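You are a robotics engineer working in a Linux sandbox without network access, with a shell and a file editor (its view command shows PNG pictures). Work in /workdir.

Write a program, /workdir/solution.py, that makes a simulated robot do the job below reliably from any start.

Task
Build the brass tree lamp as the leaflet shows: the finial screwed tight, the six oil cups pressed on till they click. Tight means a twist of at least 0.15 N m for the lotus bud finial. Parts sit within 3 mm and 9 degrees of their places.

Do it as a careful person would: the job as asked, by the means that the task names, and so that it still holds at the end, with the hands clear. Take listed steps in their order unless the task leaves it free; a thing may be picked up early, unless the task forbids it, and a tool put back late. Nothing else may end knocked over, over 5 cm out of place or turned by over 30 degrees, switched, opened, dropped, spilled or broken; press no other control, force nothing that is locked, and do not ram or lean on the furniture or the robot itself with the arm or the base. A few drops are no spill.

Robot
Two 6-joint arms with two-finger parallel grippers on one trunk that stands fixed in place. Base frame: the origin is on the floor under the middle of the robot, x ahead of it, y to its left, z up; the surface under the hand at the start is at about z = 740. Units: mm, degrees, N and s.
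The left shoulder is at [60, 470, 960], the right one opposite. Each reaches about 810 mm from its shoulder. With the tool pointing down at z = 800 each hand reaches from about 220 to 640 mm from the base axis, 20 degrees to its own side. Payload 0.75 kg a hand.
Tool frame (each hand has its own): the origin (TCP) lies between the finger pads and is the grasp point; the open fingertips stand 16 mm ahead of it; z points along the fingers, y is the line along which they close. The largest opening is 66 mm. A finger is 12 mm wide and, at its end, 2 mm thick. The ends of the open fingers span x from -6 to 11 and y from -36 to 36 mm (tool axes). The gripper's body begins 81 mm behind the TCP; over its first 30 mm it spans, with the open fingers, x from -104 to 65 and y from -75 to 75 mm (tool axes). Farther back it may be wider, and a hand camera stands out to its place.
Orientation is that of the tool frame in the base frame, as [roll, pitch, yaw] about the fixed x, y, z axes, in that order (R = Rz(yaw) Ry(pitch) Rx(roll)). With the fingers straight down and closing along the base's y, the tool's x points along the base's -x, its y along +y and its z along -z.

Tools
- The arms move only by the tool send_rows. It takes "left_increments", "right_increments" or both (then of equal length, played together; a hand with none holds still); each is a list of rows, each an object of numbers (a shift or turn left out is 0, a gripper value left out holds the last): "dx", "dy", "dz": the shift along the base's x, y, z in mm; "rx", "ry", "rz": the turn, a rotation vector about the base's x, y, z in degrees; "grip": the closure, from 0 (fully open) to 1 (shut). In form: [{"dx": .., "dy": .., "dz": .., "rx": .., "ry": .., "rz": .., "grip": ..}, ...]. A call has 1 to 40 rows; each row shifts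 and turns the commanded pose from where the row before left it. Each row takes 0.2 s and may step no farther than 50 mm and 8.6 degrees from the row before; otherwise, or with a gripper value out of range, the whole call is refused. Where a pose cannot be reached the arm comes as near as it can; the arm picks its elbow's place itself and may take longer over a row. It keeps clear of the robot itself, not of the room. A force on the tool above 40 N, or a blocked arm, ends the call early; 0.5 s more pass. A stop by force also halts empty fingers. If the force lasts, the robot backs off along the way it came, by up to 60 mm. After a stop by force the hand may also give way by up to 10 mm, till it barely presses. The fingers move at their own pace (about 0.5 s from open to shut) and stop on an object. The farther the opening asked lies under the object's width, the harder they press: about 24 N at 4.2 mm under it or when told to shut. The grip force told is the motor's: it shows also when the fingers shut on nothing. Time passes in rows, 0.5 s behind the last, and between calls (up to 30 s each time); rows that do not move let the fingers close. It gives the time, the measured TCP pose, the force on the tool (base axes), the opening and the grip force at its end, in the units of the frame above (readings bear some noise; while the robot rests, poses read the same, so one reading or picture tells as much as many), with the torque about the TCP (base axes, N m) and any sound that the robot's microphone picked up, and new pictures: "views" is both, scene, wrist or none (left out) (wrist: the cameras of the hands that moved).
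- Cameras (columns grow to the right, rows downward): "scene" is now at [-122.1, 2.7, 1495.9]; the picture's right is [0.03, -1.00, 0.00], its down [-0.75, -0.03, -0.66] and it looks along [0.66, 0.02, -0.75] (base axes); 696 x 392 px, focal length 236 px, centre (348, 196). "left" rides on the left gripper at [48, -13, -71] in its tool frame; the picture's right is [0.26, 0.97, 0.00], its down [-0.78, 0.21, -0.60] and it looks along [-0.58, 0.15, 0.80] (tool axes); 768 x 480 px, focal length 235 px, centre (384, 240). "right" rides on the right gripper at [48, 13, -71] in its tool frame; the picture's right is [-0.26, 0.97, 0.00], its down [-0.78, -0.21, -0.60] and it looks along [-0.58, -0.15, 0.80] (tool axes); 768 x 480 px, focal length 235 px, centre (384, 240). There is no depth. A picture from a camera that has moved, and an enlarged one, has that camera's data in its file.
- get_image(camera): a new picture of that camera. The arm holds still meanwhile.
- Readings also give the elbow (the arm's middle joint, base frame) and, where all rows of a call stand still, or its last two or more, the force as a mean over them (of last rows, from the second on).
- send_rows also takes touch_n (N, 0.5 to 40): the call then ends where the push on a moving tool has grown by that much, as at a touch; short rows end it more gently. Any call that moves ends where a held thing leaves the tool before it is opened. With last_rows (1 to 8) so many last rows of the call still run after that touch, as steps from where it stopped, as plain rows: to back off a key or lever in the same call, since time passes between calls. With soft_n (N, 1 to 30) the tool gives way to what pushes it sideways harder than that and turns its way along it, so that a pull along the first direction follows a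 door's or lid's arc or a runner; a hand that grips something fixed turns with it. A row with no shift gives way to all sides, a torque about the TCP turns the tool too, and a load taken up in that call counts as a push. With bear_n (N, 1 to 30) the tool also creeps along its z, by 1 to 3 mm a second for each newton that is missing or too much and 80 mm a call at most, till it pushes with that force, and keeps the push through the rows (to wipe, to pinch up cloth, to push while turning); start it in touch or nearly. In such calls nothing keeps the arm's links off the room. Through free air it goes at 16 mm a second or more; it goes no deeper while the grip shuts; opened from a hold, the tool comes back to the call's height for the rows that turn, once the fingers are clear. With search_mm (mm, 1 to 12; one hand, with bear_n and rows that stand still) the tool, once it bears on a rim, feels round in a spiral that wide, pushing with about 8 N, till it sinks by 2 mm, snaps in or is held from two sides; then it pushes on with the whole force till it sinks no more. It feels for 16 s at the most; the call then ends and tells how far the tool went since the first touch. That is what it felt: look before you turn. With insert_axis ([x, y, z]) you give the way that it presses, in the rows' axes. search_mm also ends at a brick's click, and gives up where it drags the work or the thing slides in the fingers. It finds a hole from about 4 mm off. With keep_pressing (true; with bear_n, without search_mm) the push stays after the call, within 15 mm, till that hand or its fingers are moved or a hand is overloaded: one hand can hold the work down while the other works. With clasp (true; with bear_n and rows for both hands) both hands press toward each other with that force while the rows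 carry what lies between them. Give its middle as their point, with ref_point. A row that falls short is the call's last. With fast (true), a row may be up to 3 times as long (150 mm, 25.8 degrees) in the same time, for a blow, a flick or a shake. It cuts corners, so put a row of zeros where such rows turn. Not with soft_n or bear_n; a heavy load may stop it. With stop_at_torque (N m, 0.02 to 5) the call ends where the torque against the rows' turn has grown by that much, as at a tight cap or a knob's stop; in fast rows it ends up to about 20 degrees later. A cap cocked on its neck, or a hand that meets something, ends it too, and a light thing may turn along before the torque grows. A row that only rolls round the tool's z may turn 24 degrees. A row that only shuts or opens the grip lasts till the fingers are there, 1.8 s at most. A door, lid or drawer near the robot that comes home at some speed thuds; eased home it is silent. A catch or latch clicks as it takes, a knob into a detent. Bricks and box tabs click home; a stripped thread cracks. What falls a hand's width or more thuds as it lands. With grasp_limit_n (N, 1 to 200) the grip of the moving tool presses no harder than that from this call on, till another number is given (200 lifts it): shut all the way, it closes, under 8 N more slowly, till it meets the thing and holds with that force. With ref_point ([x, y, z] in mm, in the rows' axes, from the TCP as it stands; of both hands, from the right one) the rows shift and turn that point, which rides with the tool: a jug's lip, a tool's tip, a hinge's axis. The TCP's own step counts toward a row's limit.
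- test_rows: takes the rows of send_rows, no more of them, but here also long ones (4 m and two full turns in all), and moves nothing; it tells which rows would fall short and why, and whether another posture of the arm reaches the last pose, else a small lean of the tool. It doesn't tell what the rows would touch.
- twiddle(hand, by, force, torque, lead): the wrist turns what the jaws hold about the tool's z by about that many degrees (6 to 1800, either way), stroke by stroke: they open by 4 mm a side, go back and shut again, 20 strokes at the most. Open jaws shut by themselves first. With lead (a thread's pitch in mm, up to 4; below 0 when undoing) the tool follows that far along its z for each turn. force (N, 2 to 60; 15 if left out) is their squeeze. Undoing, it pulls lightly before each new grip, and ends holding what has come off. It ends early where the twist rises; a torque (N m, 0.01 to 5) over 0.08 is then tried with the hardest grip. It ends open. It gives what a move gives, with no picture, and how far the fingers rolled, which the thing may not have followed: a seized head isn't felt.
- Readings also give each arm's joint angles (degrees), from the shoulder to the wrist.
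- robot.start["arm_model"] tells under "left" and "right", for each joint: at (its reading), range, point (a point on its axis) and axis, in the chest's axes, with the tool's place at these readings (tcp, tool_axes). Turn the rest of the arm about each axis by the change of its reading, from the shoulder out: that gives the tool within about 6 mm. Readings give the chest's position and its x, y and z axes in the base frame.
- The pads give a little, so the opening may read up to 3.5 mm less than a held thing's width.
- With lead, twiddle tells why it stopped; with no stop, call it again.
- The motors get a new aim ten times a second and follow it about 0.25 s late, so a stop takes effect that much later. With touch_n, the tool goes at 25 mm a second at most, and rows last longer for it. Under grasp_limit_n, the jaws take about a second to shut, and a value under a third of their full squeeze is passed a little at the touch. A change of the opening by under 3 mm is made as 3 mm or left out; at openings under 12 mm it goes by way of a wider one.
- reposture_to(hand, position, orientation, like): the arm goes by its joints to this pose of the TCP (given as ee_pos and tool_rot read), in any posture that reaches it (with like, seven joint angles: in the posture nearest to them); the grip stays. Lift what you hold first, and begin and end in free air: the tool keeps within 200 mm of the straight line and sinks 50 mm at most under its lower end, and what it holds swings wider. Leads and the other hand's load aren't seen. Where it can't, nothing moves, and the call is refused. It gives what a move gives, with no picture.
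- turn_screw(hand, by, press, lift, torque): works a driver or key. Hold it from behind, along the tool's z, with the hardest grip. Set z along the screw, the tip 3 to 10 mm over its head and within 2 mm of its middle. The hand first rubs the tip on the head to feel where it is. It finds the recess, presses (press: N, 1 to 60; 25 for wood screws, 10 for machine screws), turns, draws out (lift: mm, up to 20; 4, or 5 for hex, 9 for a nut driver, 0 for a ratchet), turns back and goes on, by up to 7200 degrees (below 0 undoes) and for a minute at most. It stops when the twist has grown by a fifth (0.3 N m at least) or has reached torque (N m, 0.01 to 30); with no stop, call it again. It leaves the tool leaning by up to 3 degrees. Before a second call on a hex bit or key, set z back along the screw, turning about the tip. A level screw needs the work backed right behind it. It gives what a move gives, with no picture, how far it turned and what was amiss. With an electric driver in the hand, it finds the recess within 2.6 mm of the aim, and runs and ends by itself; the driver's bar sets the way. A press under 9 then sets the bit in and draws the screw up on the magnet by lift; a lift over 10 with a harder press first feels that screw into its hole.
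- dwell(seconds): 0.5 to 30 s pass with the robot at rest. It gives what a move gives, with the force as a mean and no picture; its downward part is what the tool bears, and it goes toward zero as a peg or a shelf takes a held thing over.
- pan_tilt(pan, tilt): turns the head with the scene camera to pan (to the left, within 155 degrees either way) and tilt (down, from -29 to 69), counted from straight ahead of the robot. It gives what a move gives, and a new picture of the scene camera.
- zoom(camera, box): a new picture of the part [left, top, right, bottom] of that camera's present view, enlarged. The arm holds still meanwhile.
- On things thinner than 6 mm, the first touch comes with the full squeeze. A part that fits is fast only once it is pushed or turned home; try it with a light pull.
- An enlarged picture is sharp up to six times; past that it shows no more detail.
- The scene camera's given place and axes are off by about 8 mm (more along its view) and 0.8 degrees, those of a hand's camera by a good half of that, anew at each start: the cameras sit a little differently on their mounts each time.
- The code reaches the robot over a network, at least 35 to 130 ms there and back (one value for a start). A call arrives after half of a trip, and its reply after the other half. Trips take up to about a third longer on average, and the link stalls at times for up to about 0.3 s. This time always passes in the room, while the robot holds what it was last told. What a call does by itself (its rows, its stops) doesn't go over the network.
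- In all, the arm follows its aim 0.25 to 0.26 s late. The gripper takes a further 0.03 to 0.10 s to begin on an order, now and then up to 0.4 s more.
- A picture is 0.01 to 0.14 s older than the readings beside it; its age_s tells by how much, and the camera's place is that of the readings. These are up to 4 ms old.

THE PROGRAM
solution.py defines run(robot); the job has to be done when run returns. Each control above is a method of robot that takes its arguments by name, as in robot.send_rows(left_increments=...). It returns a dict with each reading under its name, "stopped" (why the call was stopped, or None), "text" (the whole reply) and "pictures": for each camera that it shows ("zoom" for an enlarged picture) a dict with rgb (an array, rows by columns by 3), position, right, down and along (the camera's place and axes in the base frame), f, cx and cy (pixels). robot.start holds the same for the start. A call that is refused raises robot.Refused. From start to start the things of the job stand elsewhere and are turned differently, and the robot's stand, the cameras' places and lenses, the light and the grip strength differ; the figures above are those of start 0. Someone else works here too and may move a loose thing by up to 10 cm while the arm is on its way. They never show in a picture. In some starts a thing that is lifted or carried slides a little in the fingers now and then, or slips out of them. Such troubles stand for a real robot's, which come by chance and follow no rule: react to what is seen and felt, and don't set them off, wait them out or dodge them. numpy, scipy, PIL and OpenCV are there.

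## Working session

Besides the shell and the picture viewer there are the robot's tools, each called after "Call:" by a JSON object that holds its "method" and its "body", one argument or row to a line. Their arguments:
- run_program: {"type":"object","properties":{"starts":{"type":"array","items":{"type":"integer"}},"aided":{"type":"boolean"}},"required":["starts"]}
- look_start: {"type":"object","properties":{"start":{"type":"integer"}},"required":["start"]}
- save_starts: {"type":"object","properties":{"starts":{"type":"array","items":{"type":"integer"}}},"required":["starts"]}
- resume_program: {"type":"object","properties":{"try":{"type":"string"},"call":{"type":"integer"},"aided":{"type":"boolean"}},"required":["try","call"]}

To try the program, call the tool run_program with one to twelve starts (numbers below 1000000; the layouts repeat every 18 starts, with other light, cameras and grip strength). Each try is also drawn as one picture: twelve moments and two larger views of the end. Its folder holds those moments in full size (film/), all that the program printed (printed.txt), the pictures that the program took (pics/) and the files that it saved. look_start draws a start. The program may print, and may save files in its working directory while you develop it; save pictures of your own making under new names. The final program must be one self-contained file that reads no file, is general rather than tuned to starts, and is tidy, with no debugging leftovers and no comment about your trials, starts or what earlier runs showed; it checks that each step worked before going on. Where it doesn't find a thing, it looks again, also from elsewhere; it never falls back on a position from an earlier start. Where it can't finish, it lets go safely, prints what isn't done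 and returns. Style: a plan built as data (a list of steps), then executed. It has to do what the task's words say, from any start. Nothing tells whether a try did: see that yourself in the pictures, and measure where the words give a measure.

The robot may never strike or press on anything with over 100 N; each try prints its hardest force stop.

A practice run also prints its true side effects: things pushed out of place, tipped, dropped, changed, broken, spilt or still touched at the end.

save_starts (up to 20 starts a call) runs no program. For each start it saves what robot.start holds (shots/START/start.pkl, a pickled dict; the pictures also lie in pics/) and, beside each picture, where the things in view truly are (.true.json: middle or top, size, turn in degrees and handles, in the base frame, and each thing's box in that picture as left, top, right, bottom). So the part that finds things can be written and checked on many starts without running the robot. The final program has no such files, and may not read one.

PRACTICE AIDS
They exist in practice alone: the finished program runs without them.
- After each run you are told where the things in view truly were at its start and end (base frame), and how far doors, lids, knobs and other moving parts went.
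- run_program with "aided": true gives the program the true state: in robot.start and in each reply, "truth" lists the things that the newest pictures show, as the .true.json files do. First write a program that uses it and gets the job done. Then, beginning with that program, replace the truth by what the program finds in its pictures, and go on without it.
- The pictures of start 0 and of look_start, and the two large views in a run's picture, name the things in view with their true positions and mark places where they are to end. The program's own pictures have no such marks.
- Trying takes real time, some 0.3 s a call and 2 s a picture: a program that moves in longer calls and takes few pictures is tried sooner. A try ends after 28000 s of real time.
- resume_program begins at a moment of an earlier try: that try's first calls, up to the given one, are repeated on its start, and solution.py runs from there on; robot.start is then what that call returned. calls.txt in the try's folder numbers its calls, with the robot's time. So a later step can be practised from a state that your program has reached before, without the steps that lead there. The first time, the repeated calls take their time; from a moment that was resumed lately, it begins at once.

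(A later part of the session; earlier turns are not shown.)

```bash
cd /workdir; for s in 41 46 53 30 31 32 33 36 37; do echo "== $s"; grep -h "^Trouble\|^While\|^GAVE\|^END\|^CRASH\|tighten\|twists\|steady\|  drag\|wiggle\|relay\|  room\|  turn" runs/037_start$s/log.txt | cut -c1-220; done
```

```text
== 41
  turn 0
  relay long arm [509. 144. 760.] left 7.8 [430. 100. 762.] 0 40
  relay short arm [604. 293. 761.] left 7.8 [370. 130. 762.] 0 80
   wiggle short arm 1.0 7.605281683762428
  tighten [(np.float64(3.356094771732643), 'left', 14, np.float64(3.5666378644088432)), (np.float64(3.467210335662238), 'right', 14, np.float64(2.4423838013953896))] 6.0
  steady right [ 62.87  61.91  58.09 -62.2   55.61 103.54] [-1.27  1.35 -2.32]
  twists 0.06 [0.3  0.22]
  relay cup [ 471. -403.  754.] right 3.6 [370. -65. 763.] 0 0
END call 1108 cpu 164
== 46
  turn 0
  relay long arm [365. 380. 757.] left 7.3 [400.  55. 762.] 0 20
  relay short arm [562. 237. 761.] left 7.5 [370. 145. 762.] 0 60
Trouble (put the short arm on the rod at (0, 0, 160)): stopped in row 6 (right hand): the held thing left the tool; the commanded pose is now the measured one
  relay short arm [327. 160. 752.] left 12.3 [385.  70. 762.] 0 20
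Trouble (put the short arm on the rod at (0, 0, 160)): the short arm is not where it was
Trouble (put the short arm on the rod at (0, 0, 160)): no short arm can be brought to its place
Trouble (put the short arm on the rod at (0, 0, 160)): no short arm can be brought to its place
Trouble (put the short arm on the rod at (0, 0, 160)): no short arm can be brought to its place
Trouble (put the short arm on the rod at (0, 0, 160)): no short arm can be brought to its place
GAVE UP
== 53
  turn -22
  drag right (array([ 644.92, -107.79,  764.86]), array([-45.  , -77.94,   0.  ]), -30)
  drag right (array([ 644.83, -107.6 ,  762.8 ]), array([ -41.41, -154.55,    0.  ]), -30)
  room short arm [ 635. -213.  763.] [370.  25. 762.]
  relay long arm [456.  82. 761.] left 9.5 [385.  85. 762.] 0 20
   wiggle long arm 1.0 8.540247886190855
   wiggle bead 1.0 7.668970215039167
   wiggle short arm 1.0 9.70957807074808
   wiggle bead 1.0 8.239743216587954
   wiggle top bowl 1.0 7.183665479720844
   wiggle finial 1.0 6.29665746883245
  tighten [(np.float64(4.997682372876326), 'left', 8, np.float64(3.688716152741545)), (np.float64(2.511937208911145), 'right', 14, np.float64(2.378546422246856))] 6.0
  steady left [-34.99  55.68  74.53 -88.16  32.23 112.98] [-0.3   2.03 -1.38]
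Trouble (screw the finial tight at (0, 0, 218)): the finial is not properly in the fingers
  File "solution.py", line 2173, in tighten
    twists.append(stroke(shop, hand, tools, 0, FULL_GRIP) - friction)
  tighten [(np.float64(4.2255455404791045), 'left', 11, np.float64(2.4810394077500937)), (np.float64(2.95648478876154), 'right', 14, np.float64(3.802238262582639))] -0.9365858311666386
  steady left [-57.56  55.18  70.2   65.43  26.09 -86.16] [-0.05 -0.03  1.95]
  twists 0.08 [0.16 0.08 0.24 0.21]
Trouble (set a cup on its peg at (55.5, 0, 176)): no cup can be brought to its place
Trouble (set a cup on its peg at (55.5, 0, 176)): no cup can be brought to its place
Trouble (set a cup on its peg at (55.5, 0, 176)): no cup can be brought to its place
Trouble (set a cup on its peg at (55.5, 0, 176)): no cup can be brought to its place
Trouble (set a cup on its peg at (55.5, 0, 176)): no cup can be brought to its place
Trouble (set a cup on its peg at (55.5, 0, 176)): no cup can be brought to its place
GAVE UP
== 30
  turn -12
  relay long arm [454.  89. 761.] left 7.6 [310. -35. 762.] 0 140
  relay middle arm [467. 161. 761.] left 10.9 [325.  -5. 762.] 0 40
Trouble (put the bead on the rod at (0, 0, 134)): the bead is not where it was
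  tighten [(np.float64(3.592629876656288), 'left', 11, np.float64(2.237935272807199)), (np.float64(2.423387296086354), 'right', 14, np.float64(2.272031712190803))] 6.0
  steady left [ -66.72   56.83   72.01   80.11   41.34 -112.25] [-0.43  0.09 -5.1 ]
  twists 0.05 [0.26 0.32]
  relay cup [ 327. -372.  765.] right 3.2 [325. -35. 763.] 0 0
END call 1147 cpu 179
== 31
  turn 0
Trouble (put the top bowl on the rod at (0, 0, 202)): a pose is out of reach
While clearing up: a pose is out of reach
While clearing up: a pose is out of reach
While clearing up: a pose is out of reach
Trouble (put the top bowl on the rod at (0, 0, 202)): a pose is out of reach
== 32
  turn 0
   wiggle drip plate 1.0 7.203585555982954
  relay middle arm [475.  30. 761.] left 8.1 [355.  -5. 762.] 0 120
  relay short arm [594. 101. 763.] left 7.5 [325.  40. 762.] 0 40
Trouble (put the short arm on the rod at (0, 0, 160)): stopped in row 6 (left hand): the held thing left the tool; the commanded pose is now the measured one
  relay short arm [580.  89. 762.] left 7.3 [325.  40. 762.] 0 40
   wiggle bead 1.0 6.677494370275667
   wiggle bead 1.0 17.75986331904778
   wiggle bead 1.7 7.192274883587174
  tighten [(np.float64(11.66590298685093), 'right', 14, inf)] 6.0
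  twists 0.04 [0.2  0.2  0.38 0.28]
END call 1094 cpu 188
== 33
  turn 22
  relay middle arm [521. 199. 761.] left 7.2 [370.  40. 762.] 0 100
   wiggle bead 1.0 6.39267441096672
  tighten [(np.float64(3.23656153737755), 'left', 14, np.float64(2.2416877463460563)), (np.float64(3.4237838568884547), 'right', 11, np.float64(2.243964575784971))] 6.0
  steady right [ 62.69  58.97  67.14 -72.82  50.45 111.39] [-3.52  1.42 -1.09]
  twists 0.03 [0.25 0.16 0.19 0.19 0.2 ]
  relay cup [ 432. -144.  764.] right 5.2 [370. -35. 763.] 0 0
  relay cup [ 369. -209.  763.] right 3.4 [370. -35. 763.] 0 0
Trouble (set a cup on its peg at (103.5, 0, 92)): stopped in row 5 (right hand): the held thing left the tool; the commanded pose is now the measured one
Trouble (set a cup on its peg at (103.5, 0, 92)): the cup does not go on its peg
Trouble (set a cup on its peg at (103.5, 0, 92)): the cup does not go on its peg
Trouble (set a cup on its peg at (103.5, 0, 92)): the cup does not go on its peg
END call 1346 cpu 186
== 36
  turn 0
  room short arm [560. 112. 761.] None
Trouble (put the short arm on the rod at (0, 0, 160)): no short arm can be brought to its place
Trouble (put the short arm on the rod at (0, 0, 160)): no short arm can be brought to its place
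Trouble (put the short arm on the rod at (0, 0, 160)): no short arm can be brought to its place
Trouble (put the short arm on the rod at (0, 0, 160)): no short arm can be brought to its place
Trouble (put the short arm on the rod at (0, 0, 160)): no short arm can be brought to its place
Trouble (put the short arm on the rod at (0, 0, 160)): no short arm can be brought to its place
GAVE UP
== 37
  turn 22
   wiggle bead 1.0 6.829915856007233
  relay middle arm [526. 242. 761.] left 7.7 [385.  85. 762.] 0 20
   wiggle middle arm 1.0 8.414587718061398
   wiggle short arm 1.0 8.231286624606014
```

```bash
cd /workdir; tail -25 runs/037_start31/log.txt | cut -c1-200; echo; tail -22 runs/037_start37/log.txt | cut -c1-200
```

```text
    if action(shop, step):
       ~~~~~~^^^^^^^^^^^^
  File "solution.py", line 2014, in thread
    hand = fetch(shop, seat)
  File "solution.py", line 1930, in fetch
    things = shop.look_for(seat.kind)
  File "solution.py", line 1635, in look_for
    q = self.posture(hand, mirrored(hand, *numbers))
  File "solution.py", line 1530, in posture
    raise Trouble("a pose is out of reach")
<run_path>.Trouble: a pose is out of reach

During handling of the above exception, another exception occurred:

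Traceback (most recent call last):
  File "solution.py", line 2576, in run
    try: ok=carry_out(shop,step)
            ~~~~~~~~~^^^^^^^^^^^
  File "solution.py", line 2491, in carry_out
    recover(shop)
    ~~~~~~~^^^^^^
  File "solution.py", line 2427, in recover
    rests = [0] + [SHAPES[kind].rests[1][0]] * (kind in ROLLING)
                   ~~~~~~~~~~~~~~~~~~^^^
IndexError: tuple index out of range

   lamp [525.61  44.99 750.5 ] 112.5 3 0 [222.] [321.] [ 0.1  0.1 -0.1  0.  -0.  -0.   0.5  0.1  0.3 -0.2  0.3  0.6]
   arms [113.4, -156.6, 113.1] [164. 183. 184.] [207. 255. 250.] [-0.4 -0.  -0.4  0.   0.   0.1 -0.1  0.  -0.5 -0.1  0.1  0.  -0.5  0.1 -0.6 -0.2 -0.1  0.1  0.2 -0.8  0.1 -0.6  0.7  1.2]
   placed bead 0.62 [261.] [ 0.4  0.3 -2.7 -0.2  0.1  0.2]
   bare 0.58 score 0.57
   arms [113.4, -156.6, 113.1] [165. 183. 184.] [207. 255. 249.] [-0.4 -0.  -0.4  0.   0.   0.  -0.1  0.  -0.5 -0.1  0.1  0.  -0.5  0.1 -0.6 -0.2 -0.1 -0.   0.2 -0.8  0.1 -0.6  0.7  1.2]
STEP 11 put the top bowl on the rod at (0, 0, 202) call 467 cpu 90
  choose top bowl [ 400. -330.  759.] {}
Traceback (most recent call last):
  File "solution.py", line 2576, in run
    try: ok=carry_out(shop,step)
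            ~~~~~~~~~^^^^^^^^^^^
  File "solution.py", line 2485, in carry_out
    if action(shop, step):
       ~~~~~~^^^^^^^^^^^^
  File "solution.py", line 2014, in thread
    hand = fetch(shop, seat)
  File "solution.py", line 1931, in fetch
    plan = choose(shop, seat)
  File "solution.py", line 1855, in choose
    others, lying = shop.things(but=thing), thing.shape.rests[1][0]
                                            ~~~~~~~~~~~~~~~~~^^^
IndexError: tuple index out of range
```

```bash
cd /workdir; cat src/i_workshop.py src/j_skills.py
```

```text
# ---------------------------------------------------------------- what is where

STOCK = Counter({"drip plate": 1, "long arm": 1, "middle arm": 1, "short arm": 1, "top bowl": 1,
                 "cup": 6, "bead": 4, "finial": 1})
PARK = (280, 480, 1080, 0, 0)  # poses of the left tool as x, y, z, azimuth, lean; the right one mirrors them
CALIBRATION_POSES = (
    (240, 450, 900, 50, -20), (460, 400, 870, 20, 55), (540, 190, 1040, 45, 45), (430, 180, 1050, 30, -16),
    (400, 180, 1030, -50, 10), (380, 400, 1030, -50, 10), (540, 440, 870, -120, -20), (570, 380, 870, -100, 55),
    (590, 350, 870, -45, 55), (380, 360, 900, -20, 10), (290, 470, 900, -60, 45))
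LOOKOUTS = ((520, 300, 1020, -60, -15), (380, 400, 1020, -30, -15), (330, 180, 1060, -50, -20))


def mirrored(hand, x, y, z, azimuth, lean):
    return pose([x, y * SIDE[hand], z], tool_axes(azimuth * SIDE[hand], lean))


def other(hand):
    return HANDS[1 - HANDS.index(hand)]


class Lamp:
    """The foot, whose x runs square to a face of the rod, and the parts on it, in the foot's frame."""

    def __init__(self, frame):
        self.frame = self.first_frame = frame
        self.parts, self.twist = [Thing("foot", np.eye(4))], 0.0

    def placed(self, part):
        return Thing(part.kind, self.frame @ part.frame, part.shape)

    def things(self):
        return [self.placed(part) for part in self.parts + [Thing("rod", np.eye(4), ROD)]]

    def part(self, kind):
        return next(part for part in self.parts if part.kind == kind)

    def arms(self):
        return [part for part in self.parts if part.kind in PEG_REACH]

    def peg(self, place):
        """The peg that is nearest to a place."""
        ends = [apply(arm.frame, [side * PEG_REACH[arm.kind], 0, 16]) for arm in self.arms() for side in (1, -1)]
        return Thing("peg", pose(min(ends, key=lambda end: length(end - place))))

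    def swing(self, arm, seen):
        """Takes note of how an arm is seen to stand within its play on the rod."""
        arm.frame = pose(arm.frame[:3, 3], turn(Z * (bearing(seen.frame[:3, 0]) - bearing(self.frame[:3, 0]))))
        for cup in self.parts:
            if cup.kind == "cup":
                cup.frame = self.peg(cup.frame[:3, 3]).frame

    def column(self):
        """The foot and the round parts on the rod, as one thing."""
        parts = [part for part in self.parts if part.kind in ("foot", "drip plate", "bead", "finial")]
        return Thing("lamp", self.frame, Shape([apply(part.frame, piece) for part in parts
                                                for piece in part.shape.pieces], rough=0.3))

    def branches(self):
        return [thing for thing in self.things() if thing.kind in ("top bowl", "cup", *PEG_REACH)]

    @property
    def bare_from(self):
        return max(part.corners()[:, 2].max() for part in self.parts if part.kind != "cup")


class Workshop:
    """The robot with what it knows of the table, the lamp and what its hands hold."""

    def __init__(self, robot):
        self.rig = Rig(robot)
        self.mat = self.lamp = None
        self.furniture, self.mishap = Shape(FURNITURE), False
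        self.leaflet, self.loose, self.loads = [], [], dict.fromkeys(HANDS)
        self.homes = {hand: self.posture(hand, mirrored(hand, *PARK)) for hand in HANDS}

    def things(self, but=None):
        return [thing for thing in self.loose + (self.lamp.things() if self.lamp else []) if thing is not but]

    def held(self, hand):
        load = self.loads[hand]
        return Thing(load.kind, self.rig.tool(hand) @ load.frame)

    def missing(self):
        present = self.loose + self.lamp.parts + [load for load in self.loads.values() if load]
        return STOCK - Counter(thing.kind for thing in present)

    # ---- moving about

    def space(self, hand, things, other_at=None, slack=SLACK):
        bodies = self.rig.bodies(other(hand), other_at)
        return Space(self.rig.arms[hand].chain, hand, things + bodies, self.furniture, slack)

    def spaces(self, things, slack=0.0):
        """What each arm has to keep clear of while the other one is at its home."""
        return {hand: self.space(hand, things, self.homes[other(hand)], slack) for hand in HANDS}

    def path(self, hand, q):
        rig, load, space = self.rig, self.loads[hand], self.space(hand, self.things())
        for margin, pace in ((22, 1.1), (12, 0.7), (5, 0.4)):
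            if corners := space.route(rig.joints(hand), q, rig.arms[hand].width, load, margin):
                return rig.sweep(hand, corners, min(pace, 0.8) if load else pace)
        raise Trouble(f"there is no free way for the {hand} arm")

    def posture(self, hand, tool):
        q = self.rig.arms[hand].chain.posture(tool, 6.0)
        if q is None:
            raise Trouble("a pose is out of reach")
        return q

    def go(self, hand, q):
        if np.abs(q - self.rig.joints(hand)).max() > 2.5:
            self.rig.move({hand: self.path(hand, q)})

    def park(self):
        for hand in sorted(HANDS, key=lambda hand: -SIDE[hand] * self.rig.tool(hand)[1, 3]):
            self.go(hand, self.posture(hand, mirrored(hand, *PARK)))

    def choose_homes(self):
        """Each hand's home is where its camera looks down on the lamp from that arm's side."""
        for hand in HANDS:
            chain, centre = self.rig.arms[hand].chain, self.lamp.frame[:3, 3]
            space, options = Space(chain, hand, self.things(), self.furniture), []
            for swing in range(0, 61, 15):
                azimuth = bearing(centre - chain.shoulder) - SIDE[hand] * swing
                for lean in (25, 35, 45):
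                    tool = pose(centre - 270 * heading(azimuth) + Z * 290, tool_axes(azimuth, lean))
                    cost = space.strain([tool], OPEN, least=30) + abs(wrap(azimuth + 70 * SIDE[hand])) / 40
                    options.append(Option(cost + abs(lean - 40) / 30, hand, tool, 0))
            self.homes[hand] = self.posture(hand, min(options).tool)

    def go_home(self, hand):
        self.go(hand, self.homes[hand])
        if not self.loads[hand] and self.rig.arms[hand].width < OPEN - 4:
            self.rig.grip(hand, OPEN)

    def go_homes(self):
        for hand in HANDS:
            self.go_home(hand)

    # ---- looking

    def tiles(self):
        """Enlarged pictures of the scene camera that cover the table."""
        return [self.rig.zoom("scene", np.array([[x, y, MAT]]), 150) for x in (650, 370) for y in (430, 0, -430)]

    def close_ups(self, points, margin, cameras=HANDS + ("scene",)):
        """Enlarged pictures of some points from the cameras that can see them."""
        views = []
        for camera in cameras:
            lens = self.rig.lens(camera)
            if not all(lens.hides(point) for point in points):
                views.append(self.rig.zoom(camera, points, margin))
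        return [view for view in views if view]

    def blind(self):
        return [Thing("leaflet", np.eye(4), Shape([piece], spacing=15.0)) for piece in self.leaflet]

    def find_lamp(self, tiles, helpers):
        self.mat = Mat(tiles)
        self.leaflet = find_leaflet(tiles, self.mat)
        self.furniture = Shape(FURNITURE + [self.mat.piece] + self.leaflet)
        feet = survey(tiles, helpers, [], Counter(["foot"]), self.mat, self.blind())
        if not feet:
            raise Trouble("the lamp's foot is not to be seen")
        self.lamp = Lamp(pose(feet[0].frame[:3, 3], turn(Z * 90)))

    def set_up(self):
        """Calibrates the arms and cameras on the table, and finds everything on it."""
        rig, self.lamp, self.loose = self.rig, None, []
        rig.move({hand: rig.sweep(hand, [rig.joints(hand) - [0, 9, 0, 0, 0, 0],
                                         self.posture(hand, mirrored(hand, *PARK))]) for hand in HANDS})
        rig.turn_head(0, 50)
        tiles, views = self.tiles(), []
        self.find_lamp(tiles, [])
        for numbers in CALIBRATION_POSES + (PARK,):
            postures = {hand: self.posture(hand, mirrored(hand, *numbers)) for hand in HANDS}
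            paths = {hand: self.path(hand, q) for hand, q in postures.items()
                     if self.space(hand, self.things()).gap(q, OPEN) > 25}
            if paths:
                reply = rig.play(paths, rest=2, views="wrist")
                views += [rig.view(hand, reply["pictures"][hand]) for hand in paths]
        agreeing = rig.calibration.fit(tiles, views)
        if min(agreeing.values()) < 5:
            raise Trouble("the cameras can't be brought to agree")
        self.find_lamp(tiles, views)
        self.loose = survey(tiles, views, self.things(), STOCK, self.mat, self.blind())
        self.choose_homes()
        rig.move({hand: self.path(hand, self.homes[hand]) for hand in HANDS})

    def refresh(self):
        """Forgets the loose parts that are seen to be gone, and looks for all that are missing."""
        tiles, needed = self.tiles(), STOCK - Counter(part.kind for part in self.lamp.parts)
        self.loose = [thing for thing in self.loose if thing.kind in needed]
        for thing in list(self.loose):
            for tile in sharpest(tiles, thing.middle, 1):
                seen, brass, _ = brass_areas(thing, tile, sight(tile, thing, self.things(but=thing)))
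                if seen > 250 and brass < 0.5 * seen:
                    self.loose.remove(thing)
        self.loose += survey(tiles, [], self.things(), self.missing(), self.mat, self.blind())

    def look_for(self, kind):
        """The loose parts of a kind; looks from the head, and if there is none, from other places."""
        def known():
            return [thing for thing in self.loose if thing.kind == kind]

        self.refresh()
        if known():
            return known()
        self.park()
        self.refresh()
        for numbers, hand in product(LOOKOUTS, HANDS):
            q = self.posture(hand, mirrored(hand, *numbers))
            if not known() and self.space(hand, self.things()).gap(q, OPEN) > 25:
                self.go(hand, q)
                self.loose += survey([self.rig.look(hand)], self.tiles(), self.things(), self.missing(), self.mat,
                                     self.blind())
                self.park()
        self.go_homes()
        if not known():
            raise Trouble(f"no {kind} is to be seen")
        return known()

    def rod_marks(self, views, leeway=0, hiding=()):
        """Where the views show the rod; its turn is measured too, within a leeway."""
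        lamp = self.lamp
        yaw, marks = sight_rod(lamp.frame, lamp.bare_from, views, lamp.branches() + list(hiding),
                               bearing(lamp.frame[:3, 0]) + np.arange(-leeway, leeway + 0.1, 0.5))
        if marks:
            lamp.frame = pose(lamp.frame[:3, 3], turn(Z * yaw))
        return marks

    def fit_lamp(self, views, reaches, marks=None, more=()):
        """Fits the lamp's place, and more things along with it."""
        lamp, others = self.lamp, self.loose + self.lamp.branches()
        fit = Fit([(lamp.column(), doubt([3, 3, 1], [0.01] * 3))] + list(more), views,
                  others + [Thing("rod", lamp.frame, Shape(ROD.pieces[:1]))] * int(lamp.bare_from < 100), reaches, marks)
        if DEBUG: print('   lamp',fit.things[0].frame[:3,3],round(bearing(lamp.frame[:3,0]),1),len(views),len(marks or ()),fit.found.round(),fit.sought,fit.values.round(1))
        if fit.found[0] < 0.3 * (fit.sought[0] - 50):
            raise Trouble("the lamp is not where it was")
        lamp.frame = pose(fit.things[0].frame[:3, 3], lamp.frame[:3, :3])
        return fit

    def fit_arms(self, views):
        """Measures how the arms stand; what goes beyond their play is a turn of the whole lamp."""
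        lamp = self.lamp
        others = self.loose + [lamp.placed(part) for part in lamp.parts if part.kind not in PEG_REACH]
        fit = Fit([(lamp.placed(arm), doubt([1, 1, 1], [0.4, 0.4, 4])) for arm in lamp.arms()], views, others,
                  (6, 4, 2.5, 1.5))
        if DEBUG: print('   arms',[round(bearing(t.frame[:3,0]),1) for t in fit.things],fit.found.round(),fit.sought,fit.values.round(1))
        swing = np.mean([wrap(bearing(seen.frame[:3, 0]) - bearing(lamp.frame[:3, 0]), 90) for seen in fit.things])
        lamp.frame = spun(lamp.frame, swing if abs(swing) > 4 else 0)
        for arm, seen in zip(lamp.arms(), fit.things):
            lamp.swing(arm, seen)

    def sight_lamp(self, leeway):
        """Measures the lamp's place and turn, by its arms or else by its rod; returns the pictures of it."""
        lamp = self.lamp
        views = self.close_ups(apply(lamp.frame, [Z * 10, Z * ROD_TOP]), 45)
        if lamp.arms():
            points = np.concatenate([arm.points() for arm in lamp.arms()])
            by = best_turn(lamp.frame, points[np.hypot(*points.T[:2]) > 40], views, self.loose + [lamp.column()])
            lamp.frame = spun(lamp.frame, by if abs(by) > 5 else 0)
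        self.fit_lamp(views, (8, 5, 3, 2))
        self.fit_lamp(views, (3, 2, 1.2), self.rod_marks(views, 0 if lamp.arms() else leeway))
        if lamp.arms():
            self.fit_arms(views)
        return views

    def check_lamp(self):
        """Sights the lamp, searching the table for it if it has moved."""
        try:
            return self.sight_lamp(8)
        except Trouble:
            tiles = self.tiles()
            evidence = brass_from_above(tiles, self.blind())
            for _ in range(3):
                column = self.lamp.column()
                middle = best_match(column, tiles[0], evidence, TABLE_AREA[0])[1]
                self.lamp.frame = shifted(self.lamp.frame, middle - column.middle)
            self.sight_lamp(45)
            return self.sight_lamp(8)


# ---------------------------------------------------------------- taking parts up and putting them down

class Fetch(namedtuple("Fetch", "cost thing take via")):
    """How a part is taken; via: where it is put down to be taken anew, or None."""

    def __lt__(self, other):
        return self.cost < other.cost


def following(tool, old, new):
    """A tool pose, moved along with a part; a round part's spin doesn't count."""
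    rotation = turn_between(old.frame, new.frame) if old.kind in PEG_REACH \
        else np.degrees(np.cross(old.frame[:3, 2], new.frame[:3, 2]))
    return shifted(turned(tool, rotation, old.middle), new.middle - old.middle)


def look_closely(shop, thing):
    """Refines where a loose part lies; if it isn't there as believed, takes note of what is seen instead."""
    others = shop.things(but=thing)
    views = shop.close_ups(thing.middle[None], thing.shape.radius + 14)
    if DEBUG: [snap(shop.rig,f'{shop.rig.robot._n}_{v.camera}',v,things=[(thing.kind,thing.frame)]) for v in views]
    fit = rest_fit(thing, views, others, shop.mat)
    if DEBUG: print('   closely',thing.kind,[v.camera for v in views],fit.thing.middle.round(1),(fit.thing.middle-thing.middle).round(1),round(fit.thing.tilt,1),round(fit.support,2),fit.sought,round(fit.merit))
    if thing.kind in ROLLING and 0.15 < fit.support < 0.62:
        rival = max((rest_fit(Thing(kind, shop.mat.lay(SHAPES[kind], fit.thing.middle, axes)), views, others, shop.mat)
                     for kind in ROLLING for turns in ways_to_lie(kind) for axes in turns), key=lambda fit: fit.merit)
        if DEBUG: print('   rival',rival.thing.kind,round(rival.thing.tilt),round(rival.support,2),round(rival.merit))
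        if rival.merit > 1.2 * fit.merit and rival.support > 0.5:
            shop.loose[shop.loose.index(thing)] = rival.thing
            raise Trouble(f"what was taken for a {thing.kind} looks different from close by")
    if fit.support < 0.4:
        shop.loose.remove(thing)
        raise Trouble(f"the {thing.kind} is not where it was")
    thing.frame = fit.thing.frame


def squared_up(load):
    """A part's pose in the tool's frame, once the pads have centred it between them."""
    axis = load.frame[:3, 2]
    frame = turned(load.frame, np.degrees(np.cross(axis, axis * [1, 0, 1])), load.middle)
    if load.kind in PEG_REACH and abs(frame[1, 0]) < 0.55:
        frame = turned(frame, np.degrees(np.cross(frame[:3, 0], frame[:3, 0] * [1, 0, 1])), load.middle)
    return Thing(load.kind, shifted(frame, -Y * apply(frame, Z * GRIPS[load.kind].height)[1]))


def holds(shop, hand):
    load = shop.loads[hand]
    by_corners = load.kind in PEG_REACH and abs(load.frame[1, 0]) > 0.55
    return -5 < shop.rig.arms[hand].width - GRIPS[load.kind].width < (12 if by_corners else 3)


def check_grip(shop, hand):
    if not holds(shop, hand):
        raise Trouble(f"the {shop.loads[hand].kind} is not properly in the fingers")


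def close_in(shop, thing, option, opening):
    """Brings the open fingers round a loose part, looking at it twice on the way; returns the tool's pose."""
    rig, hand, tool, believed = shop.rig, option.hand, option.tool, Thing(thing.kind, thing.frame)
    shop.go_home(other(hand))
    shop.go(hand, shop.posture(hand, backed(tool, STANDOFF)))
    rig.grip(hand, opening)
    for far in (STANDOFF, 18):
        rig.settle(hand, backed(tool, far), 3.0)
        look_closely(shop, thing)
        tool = following(option.tool, believed, thing)
    rig.settle(hand, backed(tool, 7), 1.5)
    rig.settle(hand, tool, 1.0)
    shop.loose.remove(thing)
    return tool


def take(shop, thing, option):
    rig, hand = shop.rig, option.hand
    tool = close_in(shop, thing, option, GRIPS[thing.kind].opening)
    shop.loads[hand] = squared_up(Thing(thing.kind, inverse(rig.tool(hand)) @ thing.frame))
    rig.grip(hand, 0)
    if DEBUG: print('   gripped',rig.arms[hand].width,(inverse(rig.tool(hand)) @ thing.frame-shop.loads[hand].frame)[:3,3])
    check_grip(shop, hand)
    rig.slide(hand, shifted(tool, Z * 20), 6.0, rest=0)
    rig.slide(hand, shifted(backed(tool, STANDOFF), Z * 10))
    check_grip(shop, hand)


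def free_places(shop, kind, rest, others, hands):
    """Poses in which a part can be left on the mat; those with room round them and in easy reach come first."""
    mat, shape = shop.mat, SHAPES[kind]
    taken = KDTree(np.concatenate([thing.points() for thing in others + shop.blind()])[:, :2])
    yaws = range(0, 180, 20) if kind in PEG_REACH else range(0, 360, 30) if rest else [0]
    spots = table_points(15.0, MAT).reshape(-1, 3)
    spots = spots[(mat.inset(spots) > 20) & (taken.query(spots[:, :2])[0] > 35)]
    reach = np.max([np.linalg.norm((spots - shop.rig.arms[hand].chain.shoulder)[:, :2], axis=1) for hand in hands], axis=0)
    places, overhang = [], 0.7 * PEG_REACH.get(kind, 10)
    for yaw in yaws:
        axes = turn(Z * yaw) @ turn(Y * rest)
        flat = ((shape.corners - shape.middle) @ axes.T)[:, :2]
        outlines = spots[:, None, :2] + flat[np.unique((flat / 8).round(), axis=0, return_index=True)[1]]
        room = np.minimum(taken.query(outlines)[0].min(axis=1), 3 * (mat.inset(outlines).min(axis=1) + overhang))
        merit = np.minimum(room, 60) - np.maximum(np.abs(reach - 480) - 60, 0) / 4
        places += [(worth, yaw, spot, axes) for worth, gap, spot in zip(merit, room, spots) if gap > 14]
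    given = []
    for _, yaw, spot, axes in sorted(places, key=lambda place: -place[0]):
        if all(yaw != other_yaw or length(spot - other_spot) > (50 if len(yaws) > 1 else 25) for other_yaw, other_spot in given):
            given.append((yaw, spot))
            yield Thing(kind, mat.lay(shape, spot, axes))


def best_few(options):
    """Keys of each hand's least awkward options, at leans that differ."""
    keys = []
    for hand, lean in sorted(options, key=options.get):
        others = [other_lean for other_hand, other_lean in keys if other_hand == hand]
        if len(others) < 4 and all(abs(lean - other_lean) >= 15 for other_lean in others):
            keys.append((hand, lean))
    return keys


def relay(shop, others, thing, rest, takes, goals):
    """A way to put a part down among others so that it can be taken up again with one of the goals' grasps."""
    spaces = shop.spaces(others)
    takes = {(hand, lean): option for (hand, lean), option in takes.items() if abs(abs(lean) - rest) < 65}
    firsts, seconds, found = best_few(takes), best_few(goals), []
    hands = {hand for hand, _ in firsts[:1] + seconds[:1]}
    places = free_places(shop, thing.kind, rest, others, hands) if firsts and seconds else []
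    loads = {key: squared_up(Thing(thing.kind, inverse(takes[key].tool) @ thing.frame)) for key in firsts}
    for place in islice(places, 250):
        gets = table_options(spaces, place, seconds, [0])
        if gets:
            onward = min(gets[key].cost + goals[key].cost for key in gets)
            best = min(Fetch(takes[key].cost + leave_option(spaces[key[0]], loads[key], place).cost + onward,
                             thing, takes[key], place) for key in firsts)
            found += [best] * int(best.cost < np.inf)
        if len(found) == 5:
            break
    return min(found, default=None)


def choose(shop, seat):
    """Which loose part of the seat's kind to take, how, and where to put it down if it has to be taken anew."""
    seats = seat_options(shop.spaces(shop.lamp.things()), seat, all_grasps(seat.kind))
    candidates = sorted((thing for thing in shop.loose if thing.kind == seat.kind),
                        key=lambda thing: length(thing.middle - seat.frame[:3, 3]))
    for thing in candidates:
        takes = table_options(shop.spaces(shop.things(but=thing)), thing, seats)
        if DEBUG: print('  choose',thing.kind,thing.middle.round(),{k[0][0]+str(k[1]):(round(takes[k].cost,1),round(seats[k].cost,1),round(seats[k].above)) for k in takes})
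        if takes:
            return min(Fetch(takes[key].cost + 1.5 * seats[key].cost, thing, takes[key], None) for key in takes)
    for thing in candidates if seats else ():
        others, lying = shop.things(but=thing), thing.shape.rests[1][0]
        takes = any_options(shop.spaces(others), thing)
        for rest, goals in [(0, seats)] + [(lying, seats), (lying, easy_grasps(thing.kind))] * (thing.tilt > 45):
            plan = relay(shop, others, thing, rest, takes, goals)
            if plan:
                if DEBUG: print('  relay',thing.kind,thing.middle.round(),plan.take.hand,round(plan.cost,1),plan.via.middle.round(),round(plan.via.tilt),round(bearing(plan.via.frame[:3,0])))
                return plan
    return None


def put_down(shop, hand, places):
    """Leaves the held part at the first of some places that the hand can get to."""
    rig, load = shop.rig, shop.loads[hand]
    space = shop.space(hand, shop.things())
    for place in places:
        option = leave_option(space, load, place)
        if option.cost < np.inf:
            break
    else:
        raise Trouble(f"there is no place to put the {load.kind} down")
    shop.go(hand, shop.posture(hand, shifted(backed(option.tool, STANDOFF), Z * 5)))
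    rig.slide(hand, shifted(option.tool, Z * 20))
    rig.settle(hand, shifted(option.tool, Z * 6), 2.0)
    check_grip(shop, hand)
    rig.slide(hand, shifted(option.tool, -Z), 3.0, touching=True, rest=2)
    shop.loose.append(Thing(load.kind, shop.mat.lay(load.shape, shop.held(hand).middle, place.frame[:3, :3])))
    shop.loads[hand] = None
    rig.grip(hand, GRIPS[load.kind].opening)
    rig.slide(hand, backed(option.tool, STANDOFF))


def pulled(frame, peg, pull, swing, share=1.0):
    """A pose, moved along with an arm whose peg is pulled some way and swung about the vertical."""
    return shifted(turned(frame, Z * swing * share, peg), pull * share)


def plan_dragging(shop, arm):
    """A grasp of one of an arm's pegs, and a pull after which its hub can be taken."""
    others, pulls = shop.things(but=arm), []
    spaces, taken = shop.spaces(others), KDTree(np.concatenate([thing.points() for thing in others])[:, :2])
    for side, azimuth, far, swing in product((1, -1), range(0, 360, 15), (60, 90, 120, 160), (0, 30, -30, 60, -60)):
        move = (apply(arm.frame, [side * PEG_REACH[arm.kind], 0, 16]), far * heading(azimuth), swing)
        way = [Thing(arm.kind, pulled(arm.frame, *move, share)) for share in np.linspace(0.15, 1, 8)]
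        room = [taken.query(thing.corners()[::4, :2])[0].min() for thing in way]
        if min(room) > 10 and shop.mat.inset(way[-1].middle) > 25:
            pulls.append((30 / min(room) + 90 / room[-1] + far / 100 + abs(swing) / 60, len(pulls), move, way[-1]))
    for _, _, move, end in sorted(pulls)[:250]:
        if len(table_options(spaces, end, easy_grasps(arm.kind), [0])) > 2:
            for hand, lean in product(HANDS, (35, 50, 20)):
                for tool in grasps(Thing("peg", pose(move[0])), lean, [0]):
                    tools = [pulled(tool, *move, share) for share in np.linspace(0, 1, 5)]
                    way = [backed(tool, STANDOFF), *tools, backed(tools[-1], STANDOFF)]
                    if spaces[hand].strain(way, GRIPS["peg"].opening, least=6) < 8:
                        return Option(0, hand, tool, 0), move
    return None, None


def drag(shop, arm):
    """Pulls an arm whose hub no hand can get at to a better place by one of its pegs; returns whether it could."""
    rig, (option, move) = shop.rig, plan_dragging(shop, arm)
    if not option:
        return False
    if DEBUG: print('  drag',option.hand,move)
    end = pulled(close_in(shop, arm, option, GRIPS["peg"].opening), *move)
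    rig.grip(option.hand, 0)
    rig.slide(option.hand, shifted(end, Z), 6.0, touching=True)
    rig.grip(option.hand, GRIPS["peg"].opening)
    rig.slide(option.hand, backed(end, STANDOFF))
    shop.go_home(option.hand)
    return True


def fetch(shop, seat):
    """Returns the hand that holds a part for the seat, after as many changes of grasp as that takes."""
    for _ in range(4):
        things = shop.look_for(seat.kind)
        plan = choose(shop, seat)
        if not plan and seat.kind in PEG_REACH and drag(shop, things[0]):
            continue
        if not plan:
            break
        take(shop, plan.thing, plan.take)
        if not plan.via:
            return plan.take.hand
        put_down(shop, plan.take.hand, [plan.via])
        shop.go_home(plan.take.hand)
    raise Trouble(f"no {seat.kind} can be brought to its place")
```

```bash
cd /workdir; ./tr 037_start46 9 9 200 | head -70
```

```text
(no output)
```

```bash
cd /workdir; cat src/e_shapes.py src/h_planning.py
```

```text
# ---------------------------------------------------------------- shapes
# Every shape is a set of convex pieces. A part's z runs up the lamp's axis from its underside.

def ring(radius, height, count):
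    angles = np.arange(count) * 2 * np.pi / count
    return np.column_stack([radius * np.cos(angles), radius * np.sin(angles), np.full(count, height)])


def lathe(*profile, count=24):
    return np.concatenate([ring(radius, height, count) for radius, height in profile])


def block(xs, ys, zs):
    return np.array([[x, y, z] for x in xs for y in ys for z in zs], float)


def tube(start, end, radius):
    along = unit(np.subtract(end, start))
    across = unit(np.cross(along, X if abs(along[0]) < 0.1 else Y))
    circle = ring(radius, 0, 10)[:, :2] @ np.array([across, np.cross(along, across)])
    return np.concatenate([circle + start, circle + end])


def surface_points(piece, spacing):
    """Points all over a convex piece, about that far apart."""
    points = []
    for a, b, c in piece[ConvexHull(piece).simplices]:
        count = int(2 * max(length(b - a), length(c - a), length(c - b)) / spacing) + 1
        i, j = np.nonzero(np.add.outer(np.arange(count + 1), np.arange(count + 1)) <= count)
        points.append(a + np.outer(i, b - a) / count + np.outer(j, c - a) / count)
    points = np.concatenate([piece] + points)
    return points[np.unique(np.floor(points / spacing + 0.5), axis=0, return_index=True)[1]]


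class Shape:
    def __init__(self, pieces, rests=((0, 0),), rough=0.0, dish=False, spacing=4.0):
        """rests: (pitch, roll) of each way that it can lie; rough: how far lobes and facets stray from it;
        dish: the first piece is open at the top; spacing: of the points on its surface."""
        self.pieces, self.rests, self.rough, self.dish, self.spacing = pieces, rests, rough, dish, spacing
        self.corners = np.concatenate(pieces)
        self.low, self.high = self.corners.min(axis=0), self.corners.max(axis=0)
        self.height = self.high[2]
        self.middle = Z * self.height / 2
        self.radius = np.linalg.norm(self.corners - self.middle, axis=1).max()

    @cached_property
    def points(self):
        sets = [surface_points(piece, self.spacing) for piece in self.pieces]
        if self.dish:
            rim, out = sets[0][:, 2].max(), np.hypot(sets[0][:, 0], sets[0][:, 1])
            sets[0][(sets[0][:, 2] > rim - 0.1) & (out < out.max() - 9), 2] = 2.0
        return np.concatenate(sets + [self.corners])

    @cached_property
    def planes(self):
        sets = [np.unique(ConvexHull(piece).equations.round(4), axis=0) for piece in self.pieces]
        return np.concatenate(sets), np.cumsum([0] + [len(planes) for planes in sets[:-1]])

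    def distances(self, points):
        """How far each point is from each piece; a little too small beside edges, negative inside."""
        planes, starts = self.planes
        return np.maximum.reduceat(points @ planes[:, :3].T + planes[:, 3], starts, axis=1)


ARM_END = (((4.5, 8.5), (10, 13.3), (10, 16)), ((3.3, 16), (3.3, 23.5), (2.2, 25)))  # a dish and its peg


def cross_arm(reach):
    pieces = [block((-12, 12), (-12, 12), (0, 16))]
    stretch = (reach - 12) / 43.5
    bends = [(12, 10.8), (12 + 9 * stretch, 11.2), (12 + 26 * stretch, 4.1), (reach - 8 * stretch, 3.9),
             (reach, 9)]
    for side in (1, -1):
        pieces += [tube((side * x0, 0, z0), (side * x1, 0, z1), 3.3)
                   for (x0, z0), (x1, z1) in zip(bends, bends[1:])]
        pieces += [lathe(*profile, count=16) + X * side * reach for profile in ARM_END]
    return Shape(pieces, ((0, 0), (0, 90), (0, 140)))


PEG_REACH = {"long arm": 103.5, "middle arm": 79.5, "short arm": 55.5}
SHAPES = {
    "foot": Shape([lathe((63, 0), (63, 3), (57, 7.5), (42, 13), count=48), lathe((42, 13), (20, 21)),
                   lathe((20, 21), (13, 28)), lathe((14.5, 28), (14.5, 32))], rough=0.3, spacing=6.0),
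    "drip plate": Shape([lathe((48, 0), (56, 11), count=40), lathe((11.7, 2), (11.7, 18))], rough=1.3, dish=True),
    "bead": Shape([lathe((10.8, 0), (11.8, 0.8), (11.8, 3), (10.2, 5)),
                   lathe((10.2, 5), (13.4, 8.8), (13.4, 17.2), (10.2, 21)),
                   lathe((10.2, 21), (11.8, 23), (11.8, 25.2), (10.8, 26))], ((0, 0), (90, 0))),
    "top bowl": Shape([np.concatenate([lathe((25.5, 0)), lathe((33.8 + 2.3 * np.cos(np.arange(40) * np.pi / 4), 12),
                                                               count=40)]), lathe((11.2, 2), (11.2, 16))],
                      rough=0.4, dish=True),
    "finial": Shape([lathe((11.2, 0), (11.2, 3), (8, 5.3)),
                     lathe((8, 5.3), (13.2, 13), (13.2, 25), (2.8, 39)),
                     lathe((2.8, 39), (0.8, 46))], ((90, 0), (120, 0), (0, 0)), rough=0.2),
    "cup": Shape([lathe((11, 0), (11, 1.7), (7.5, 5)), lathe((7.5, 5), (7.5, 9)),
                  lathe((7.5, 9), (15.8, 14.3), (17.8, 17.5), (18.7, 21.5), (18.7, 27.2))],
                 ((0, 0), (70, 0), (180, 0)), rough=0.2),
    "peg": Shape([lathe(*profile) - Z * 16 for profile in ARM_END]),
    **{kind: cross_arm(reach) for kind, reach in PEG_REACH.items()}}
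ROD_HALF, ROD_SHOULDER, STUD_RADIUS, ROD_TOP = 4.5, 211.0, 2.9, 230.0
ROD = Shape([block((-ROD_HALF, ROD_HALF), (-ROD_HALF, ROD_HALF), (32, ROD_SHOULDER)),
             lathe((STUD_RADIUS, ROD_SHOULDER), (STUD_RADIUS, ROD_TOP), count=12)])
FINGER_SECTIONS = (  # z, x from and to, inner and outer face beyond half the opening
    (16, -1, 9, 0, 2.5), (-30, -19, 17, 4.5, 24), (-50, -28, 27, 6.5, 30), (-74, -22, 22, 7, 30))


@lru_cache(maxsize=None)
def gripper(hand, width):
    """The fingers (the first four pieces), rail, motor, camera mounts and wrist, in the tool's frame."""
    pieces = []
    for side in (1, -1):
        sections = [block((x0, x1), (side * (width / 2 + inner), side * (width / 2 + outer)), (z,))
                    for z, x0, x1, inner, outer in FINGER_SECTIONS]
        pieces += [np.concatenate(sections[:2]), np.concatenate(sections[1:])]
    outline = [(-40, -113), (-60, -110), (-100, -93), (-111, -97), (-119, -119), (-78, -140), (-40, -135)]
    cube = [(42, -83), (56, -69), (66, -82), (49, -95)]
    return Shape(pieces + [
        np.concatenate([block((-18, 22), (-76, 76), (-72,)), block((-30, 30), (-76, 76), (-96, -104))]),
        block((-41, 22), (-30, 30), (-85, -205)),
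        np.array([[x, y, z] for x, z in outline for y in (-25, 25)], float),
        np.array([[x, -SIDE[hand] * y, z] for x, z in cube + [(20, -84), (20, -91)] for y in (2, 25)], float)],
                 spacing=14.0)


class Thing:
    """A shape at a pose."""

    def __init__(self, kind, frame, shape=None):
        self.kind, self.frame, self.shape = kind, frame, shape or SHAPES[kind]

    @property
    def middle(self):
        return apply(self.frame, self.shape.middle)

    @property
    def tilt(self):
        return angle(self.frame[:3, 2], Z)

    def corners(self):
        return apply(self.frame, self.shape.corners)

    def points(self):
        return apply(self.frame, self.shape.points)


# ---------------------------------------------------------------- planning

FAR = 35.0  # gaps wider than this are not told apart
FURNITURE = [block((0, 1200), (-900, 900), (600, TABLE)), block((-300, 205), (-700, 700), (700, 845))]  # table, stand
Grip = namedtuple("Grip", "height width opening")  # where a part is held, its width there, the fingers' opening
GRIPS = {"drip plate": Grip(15.5, 23.4, 42), "top bowl": Grip(15, 22.4, 35), "bead": Grip(14, 26.8, 43),
         "cup": Grip(23, 37, 53), "finial": Grip(19, 26.6, 43), "rod": Grip(185, 9, 36), "peg": Grip(12, 6.5, 30),
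         **dict.fromkeys(PEG_REACH, Grip(13.5, 24, 42))}
ROLLING = ("bead", "cup", "finial")
STANDOFF = 55.0  # how far from a part the hand stops to look
SLACK = 3.0  # how far a step that is under way may eat into the margins that its plan kept
HOVER = 14.0  # how far above the rod or a peg a part stops to be lined up


class Option(namedtuple("Option", "cost hand tool above")):
    """A way to take or leave a part; above: how far the tool stays over the usual height."""

    def __lt__(self, other):
        return self.cost < other.cost


class Seat(namedtuple("Seat", "kind frame rise slide")):
    """Where a part goes; it is put on from rise above, and may slide the last way by itself."""

    def frames(self):
        spins = (0, 180) if self.kind in PEG_REACH else range(0, 360, 5 if self.kind == "cup" else 15)
        return [spun(self.frame, spin) for spin in spins]


class Space:
    """What one arm has to keep clear of; slack: how far it may eat into the margins that plans keep."""

    def __init__(self, chain, hand, things, furniture, slack=0.0):
        self.chain, self.hand, self.furniture, self.slack = chain, hand, furniture, slack
        self.points = np.concatenate([thing.points() for thing in things] + [np.zeros((1, 3))])
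        self.high = self.points[self.points[:, 2] > MAT + 40]

    def room(self, body):
        """The gap round a body; the furniture's flat faces count as a little farther off."""
        local = apply(inverse(body.frame), self.points)
        near = local[np.all((local > body.shape.low - FAR) & (local < body.shape.high + FAR), axis=1)]
        return min(body.shape.distances(near).min(initial=FAR), self.furniture.distances(body.points()).min() + 5)

    def gap(self, q, width, load=None):
        """The gap round the forearm, the gripper and its load (a thing in the tool's frame)."""
        elbow, wrist, tool = self.chain.links(q)
        along, offsets = unit(wrist - elbow), self.high - elbow
        offsets -= np.clip(offsets @ along, 0, FOREARM)[:, None] * along
        gap = min(np.linalg.norm(offsets, axis=1).min(initial=99) - LINK_RADIUS,
                  self.room(Thing("gripper", tool, gripper(self.hand, round(width)))))
        return min(gap, self.room(Thing(load.kind, tool @ load.frame))) if load else gap

    def free(self, start, end, width, load, margin):
        """Whether the straight way in joint space keeps a margin, or near its ends as much as they do."""
        reach = np.abs(end - start) @ np.radians([600, 550, 450, 220, 260, 150]) * 0.6 + 1e-6
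        first, last = self.gap(start, width, load), self.gap(end, width, load)
        done, gap = 0.0, first
        while done < reach:
            need = min(margin, first - 2 + 0.1 * done, last - 2 + 0.1 * (reach - done))
            if gap < need:
                return False
            done += max(gap - need, 8) + 4
            gap = self.gap(start + (end - start) * min(done / reach, 1), width, load)
        return True

    def route(self, start, end, width, load, margin):
        """Corners of a free way between two postures, the end included; None if there is none."""
        if self.free(start, end, width, load, margin):
            return [end]
        random, nodes = np.random.default_rng(0), [start, end]
        for spread in np.repeat([10, 18, 28], 90):
            q = start + (end - start) * np.clip(random.uniform(-0.3, 1.3), 0, 1) + random.normal(0, spread, 6)
            q[1] -= abs(random.normal(0, spread / 2))
            if len(nodes) < 70 and self.chain.spare(q) > 0 and self.gap(q, width, load) > margin + 3:
                nodes.append(q)
        nodes = np.array(nodes)
        costs = np.linalg.norm((nodes[:, None] - nodes) * [1, 1, 1, 0.5, 0.5, 0.4], axis=2) + 8
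        checked = set()
        while True:
            totals, onward = dijkstra(costs, indices=1, return_predecessors=True)
            if np.isinf(totals[0]):
                return None
            way = [0]
            while way[-1] != 1:
                way.append(onward[way[-1]])
            for a, b in zip(way, way[1:]):
                if (a, b) not in checked and not self.free(nodes[a], nodes[b], width, load, margin):
                    costs[a, b] = costs[b, a] = 0
                    break
                checked.add((a, b))
            else:
                return list(nodes[way[1:]])

    def strain(self, tools, width, load=None, least=4.0):
        """How awkward a sequence of tool poses is; infinite where it can't be done."""
        postures = []
        for tool in tools:
            postures.append(self.chain.posture(tool, self.slack))
            if postures[-1] is None:
                return np.inf
        postures, gap = np.array(postures), FAR
        if np.abs(np.diff(postures, axis=0)).max(initial=0) > 50:
            return np.inf
        for q in postures:
            gap = min(gap, self.gap(q, width, load))
            if gap < least - self.slack / 2:
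                return np.inf
        return (11 / gap) ** 1.5 + (15 / postures[:, 4].min()) ** 2 + (25 / postures[:, 2].min()) ** 2 \
            + (np.abs(postures[:, [3, 5]]).max() / 150) ** 2 + max(3 - min(map(self.chain.spare, postures)), 0) / 4


def hold(kind, lean):
    """The tool's pose in the frame of a part that it holds at a lean from the part's axis."""
    axes = tool_axes(0, lean)
    return pose(Z * GRIPS[kind].height - axes @ PAD, axes)


@lru_cache(maxsize=None)
def leans(kind):
    """The leans at which the open gripper fits round a part."""
    fingers = gripper("left", GRIPS[kind].opening)
    fitting = [lean for lean in range(-40, 141, 5) if fingers.distances(
        apply(inverse(hold(kind, lean)), SHAPES[kind].points)).min() > (0.5 if SHAPES[kind].dish else 5)]
    return [lean for lean in fitting if lean % 10 == 0 or lean + 5 not in fitting or lean - 5 not in fitting]


def all_grasps(kind):
    return [(hand, lean) for hand in HANDS for lean in leans(kind)]


def easy_grasps(kind):
    """The grasps with which an upright part can go almost anywhere, with their costs."""
    return {(hand, lean): Option(abs(lean) / 30, hand, None, 0) for hand, lean in all_grasps(kind) if 30 <= lean <= 60}


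def alike(thing):
    """The poses of a part that look the same as its own."""
    frames = [thing.frame]
    if thing.kind == "bead" and thing.tilt > 45:
        frames.append(turned(thing.frame, thing.frame[:3, 0] * 180, thing.middle))
    for frame in frames:
        if thing.kind in PEG_REACH:
            spins = (0, 180)
        else:
            spins = bearing(frame[2, :3]) + np.array([0, 180]) if thing.tilt % 155 > 25 else np.arange(0, 360, 15)
        for spin in spins:
            yield spun(frame, spin)


def grasps(thing, lean, swivels):
    """The tool poses that hold a part at a lean with the fingers closing about level, swivelled about the vertical."""
    return [turned(frame @ hold(thing.kind, lean), Z * swivel, apply(frame, Z * GRIPS[thing.kind].height))
            for frame in alike(thing) for swivel in swivels]


def backed(tool, distance):
    """A tool pose some way back along the way in, which runs between the fingers and the vertical."""
    return shifted(tool, unit(1.2 * Z - tool[:3, 2]) * distance)


def withdrawn(tool):
    """A tool pose from which the open fingers are clear of what they held on the lamp."""
    return shifted(tool, -45 * unit(tool[:3, 2] * [1, 1, 0.4]))


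def table_options(spaces, thing, allowed, heights=(0, 3.5, 6.5), swivels=(0,)):
    """For each hand and lean, the least awkward way to take a part up from the table."""
    options = {}
    for raised in heights:
        for hand, lean in allowed:
            for tool in grasps(thing, lean, swivels):
                tool = shifted(tool, Z * raised)
                cost = raised / 2 + spaces[hand].strain([backed(tool, far) for far in (0, 18, STANDOFF)],
                                                        GRIPS[thing.kind].opening, least=4 if raised else 6)
                if cost < options.get((hand, lean), (np.inf,))[0]:
                    options[hand, lean] = Option(cost, hand, tool, raised)
        if len(options) >= 3:
            break
    return options


def any_options(spaces, thing):
    """Ways to take a part up at all: if need be askew, so that the pads turn it, or by the corners of its hub."""
    for swivel in (0, 15, 25) + (45,) * (thing.kind in PEG_REACH):
        options = table_options(spaces, thing, all_grasps(thing.kind), swivels={swivel, -swivel})
        if options:
            break
    return options


def leave_option(space, load, place):
    """The least awkward way to put a load (a thing in the tool's frame) down at a place."""
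    return min(Option(space.strain([backed(tool, far) for far in (0, 18, STANDOFF)], GRIPS[load.kind].opening),
                      space.hand, tool, 0) for tool in (frame @ inverse(load.frame) for frame in alike(place)))


def seat_option(space, seat, tool):
    """How awkward it is to bring a part down to its seat with the tool ending at a pose, or at the lowest
    height above that where there is room; from there the part has to slide down the rod by itself."""
    opening, best = GRIPS[seat.kind].opening, Option(np.inf, space.hand, tool, 0)
    cost = space.strain([shifted(tool, Z * (seat.rise + HOVER))], opening)
    for height in np.linspace(seat.rise, 0, int(seat.rise / 16) + 2):
        here = shifted(tool, Z * height)
        cost = max(cost, space.strain([here], opening)) if cost < np.inf else cost
        if cost == np.inf:
            break
        if height <= seat.slide and cost + height / 25 < best.cost \
                and space.strain([here, withdrawn(here)], opening) < np.inf:
            best = Option(cost + height / 25, space.hand, tool, height)
    return best


def seat_options(spaces, seat, allowed):
    """For each hand and lean, the least awkward way to seat a part."""
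    options = {}
    for hand, lean in allowed:
        best = min(seat_option(spaces[hand], seat, frame @ hold(seat.kind, lean)) for frame in seat.frames())
        if best.cost < np.inf:
            options[hand, lean] = best
    return options
```

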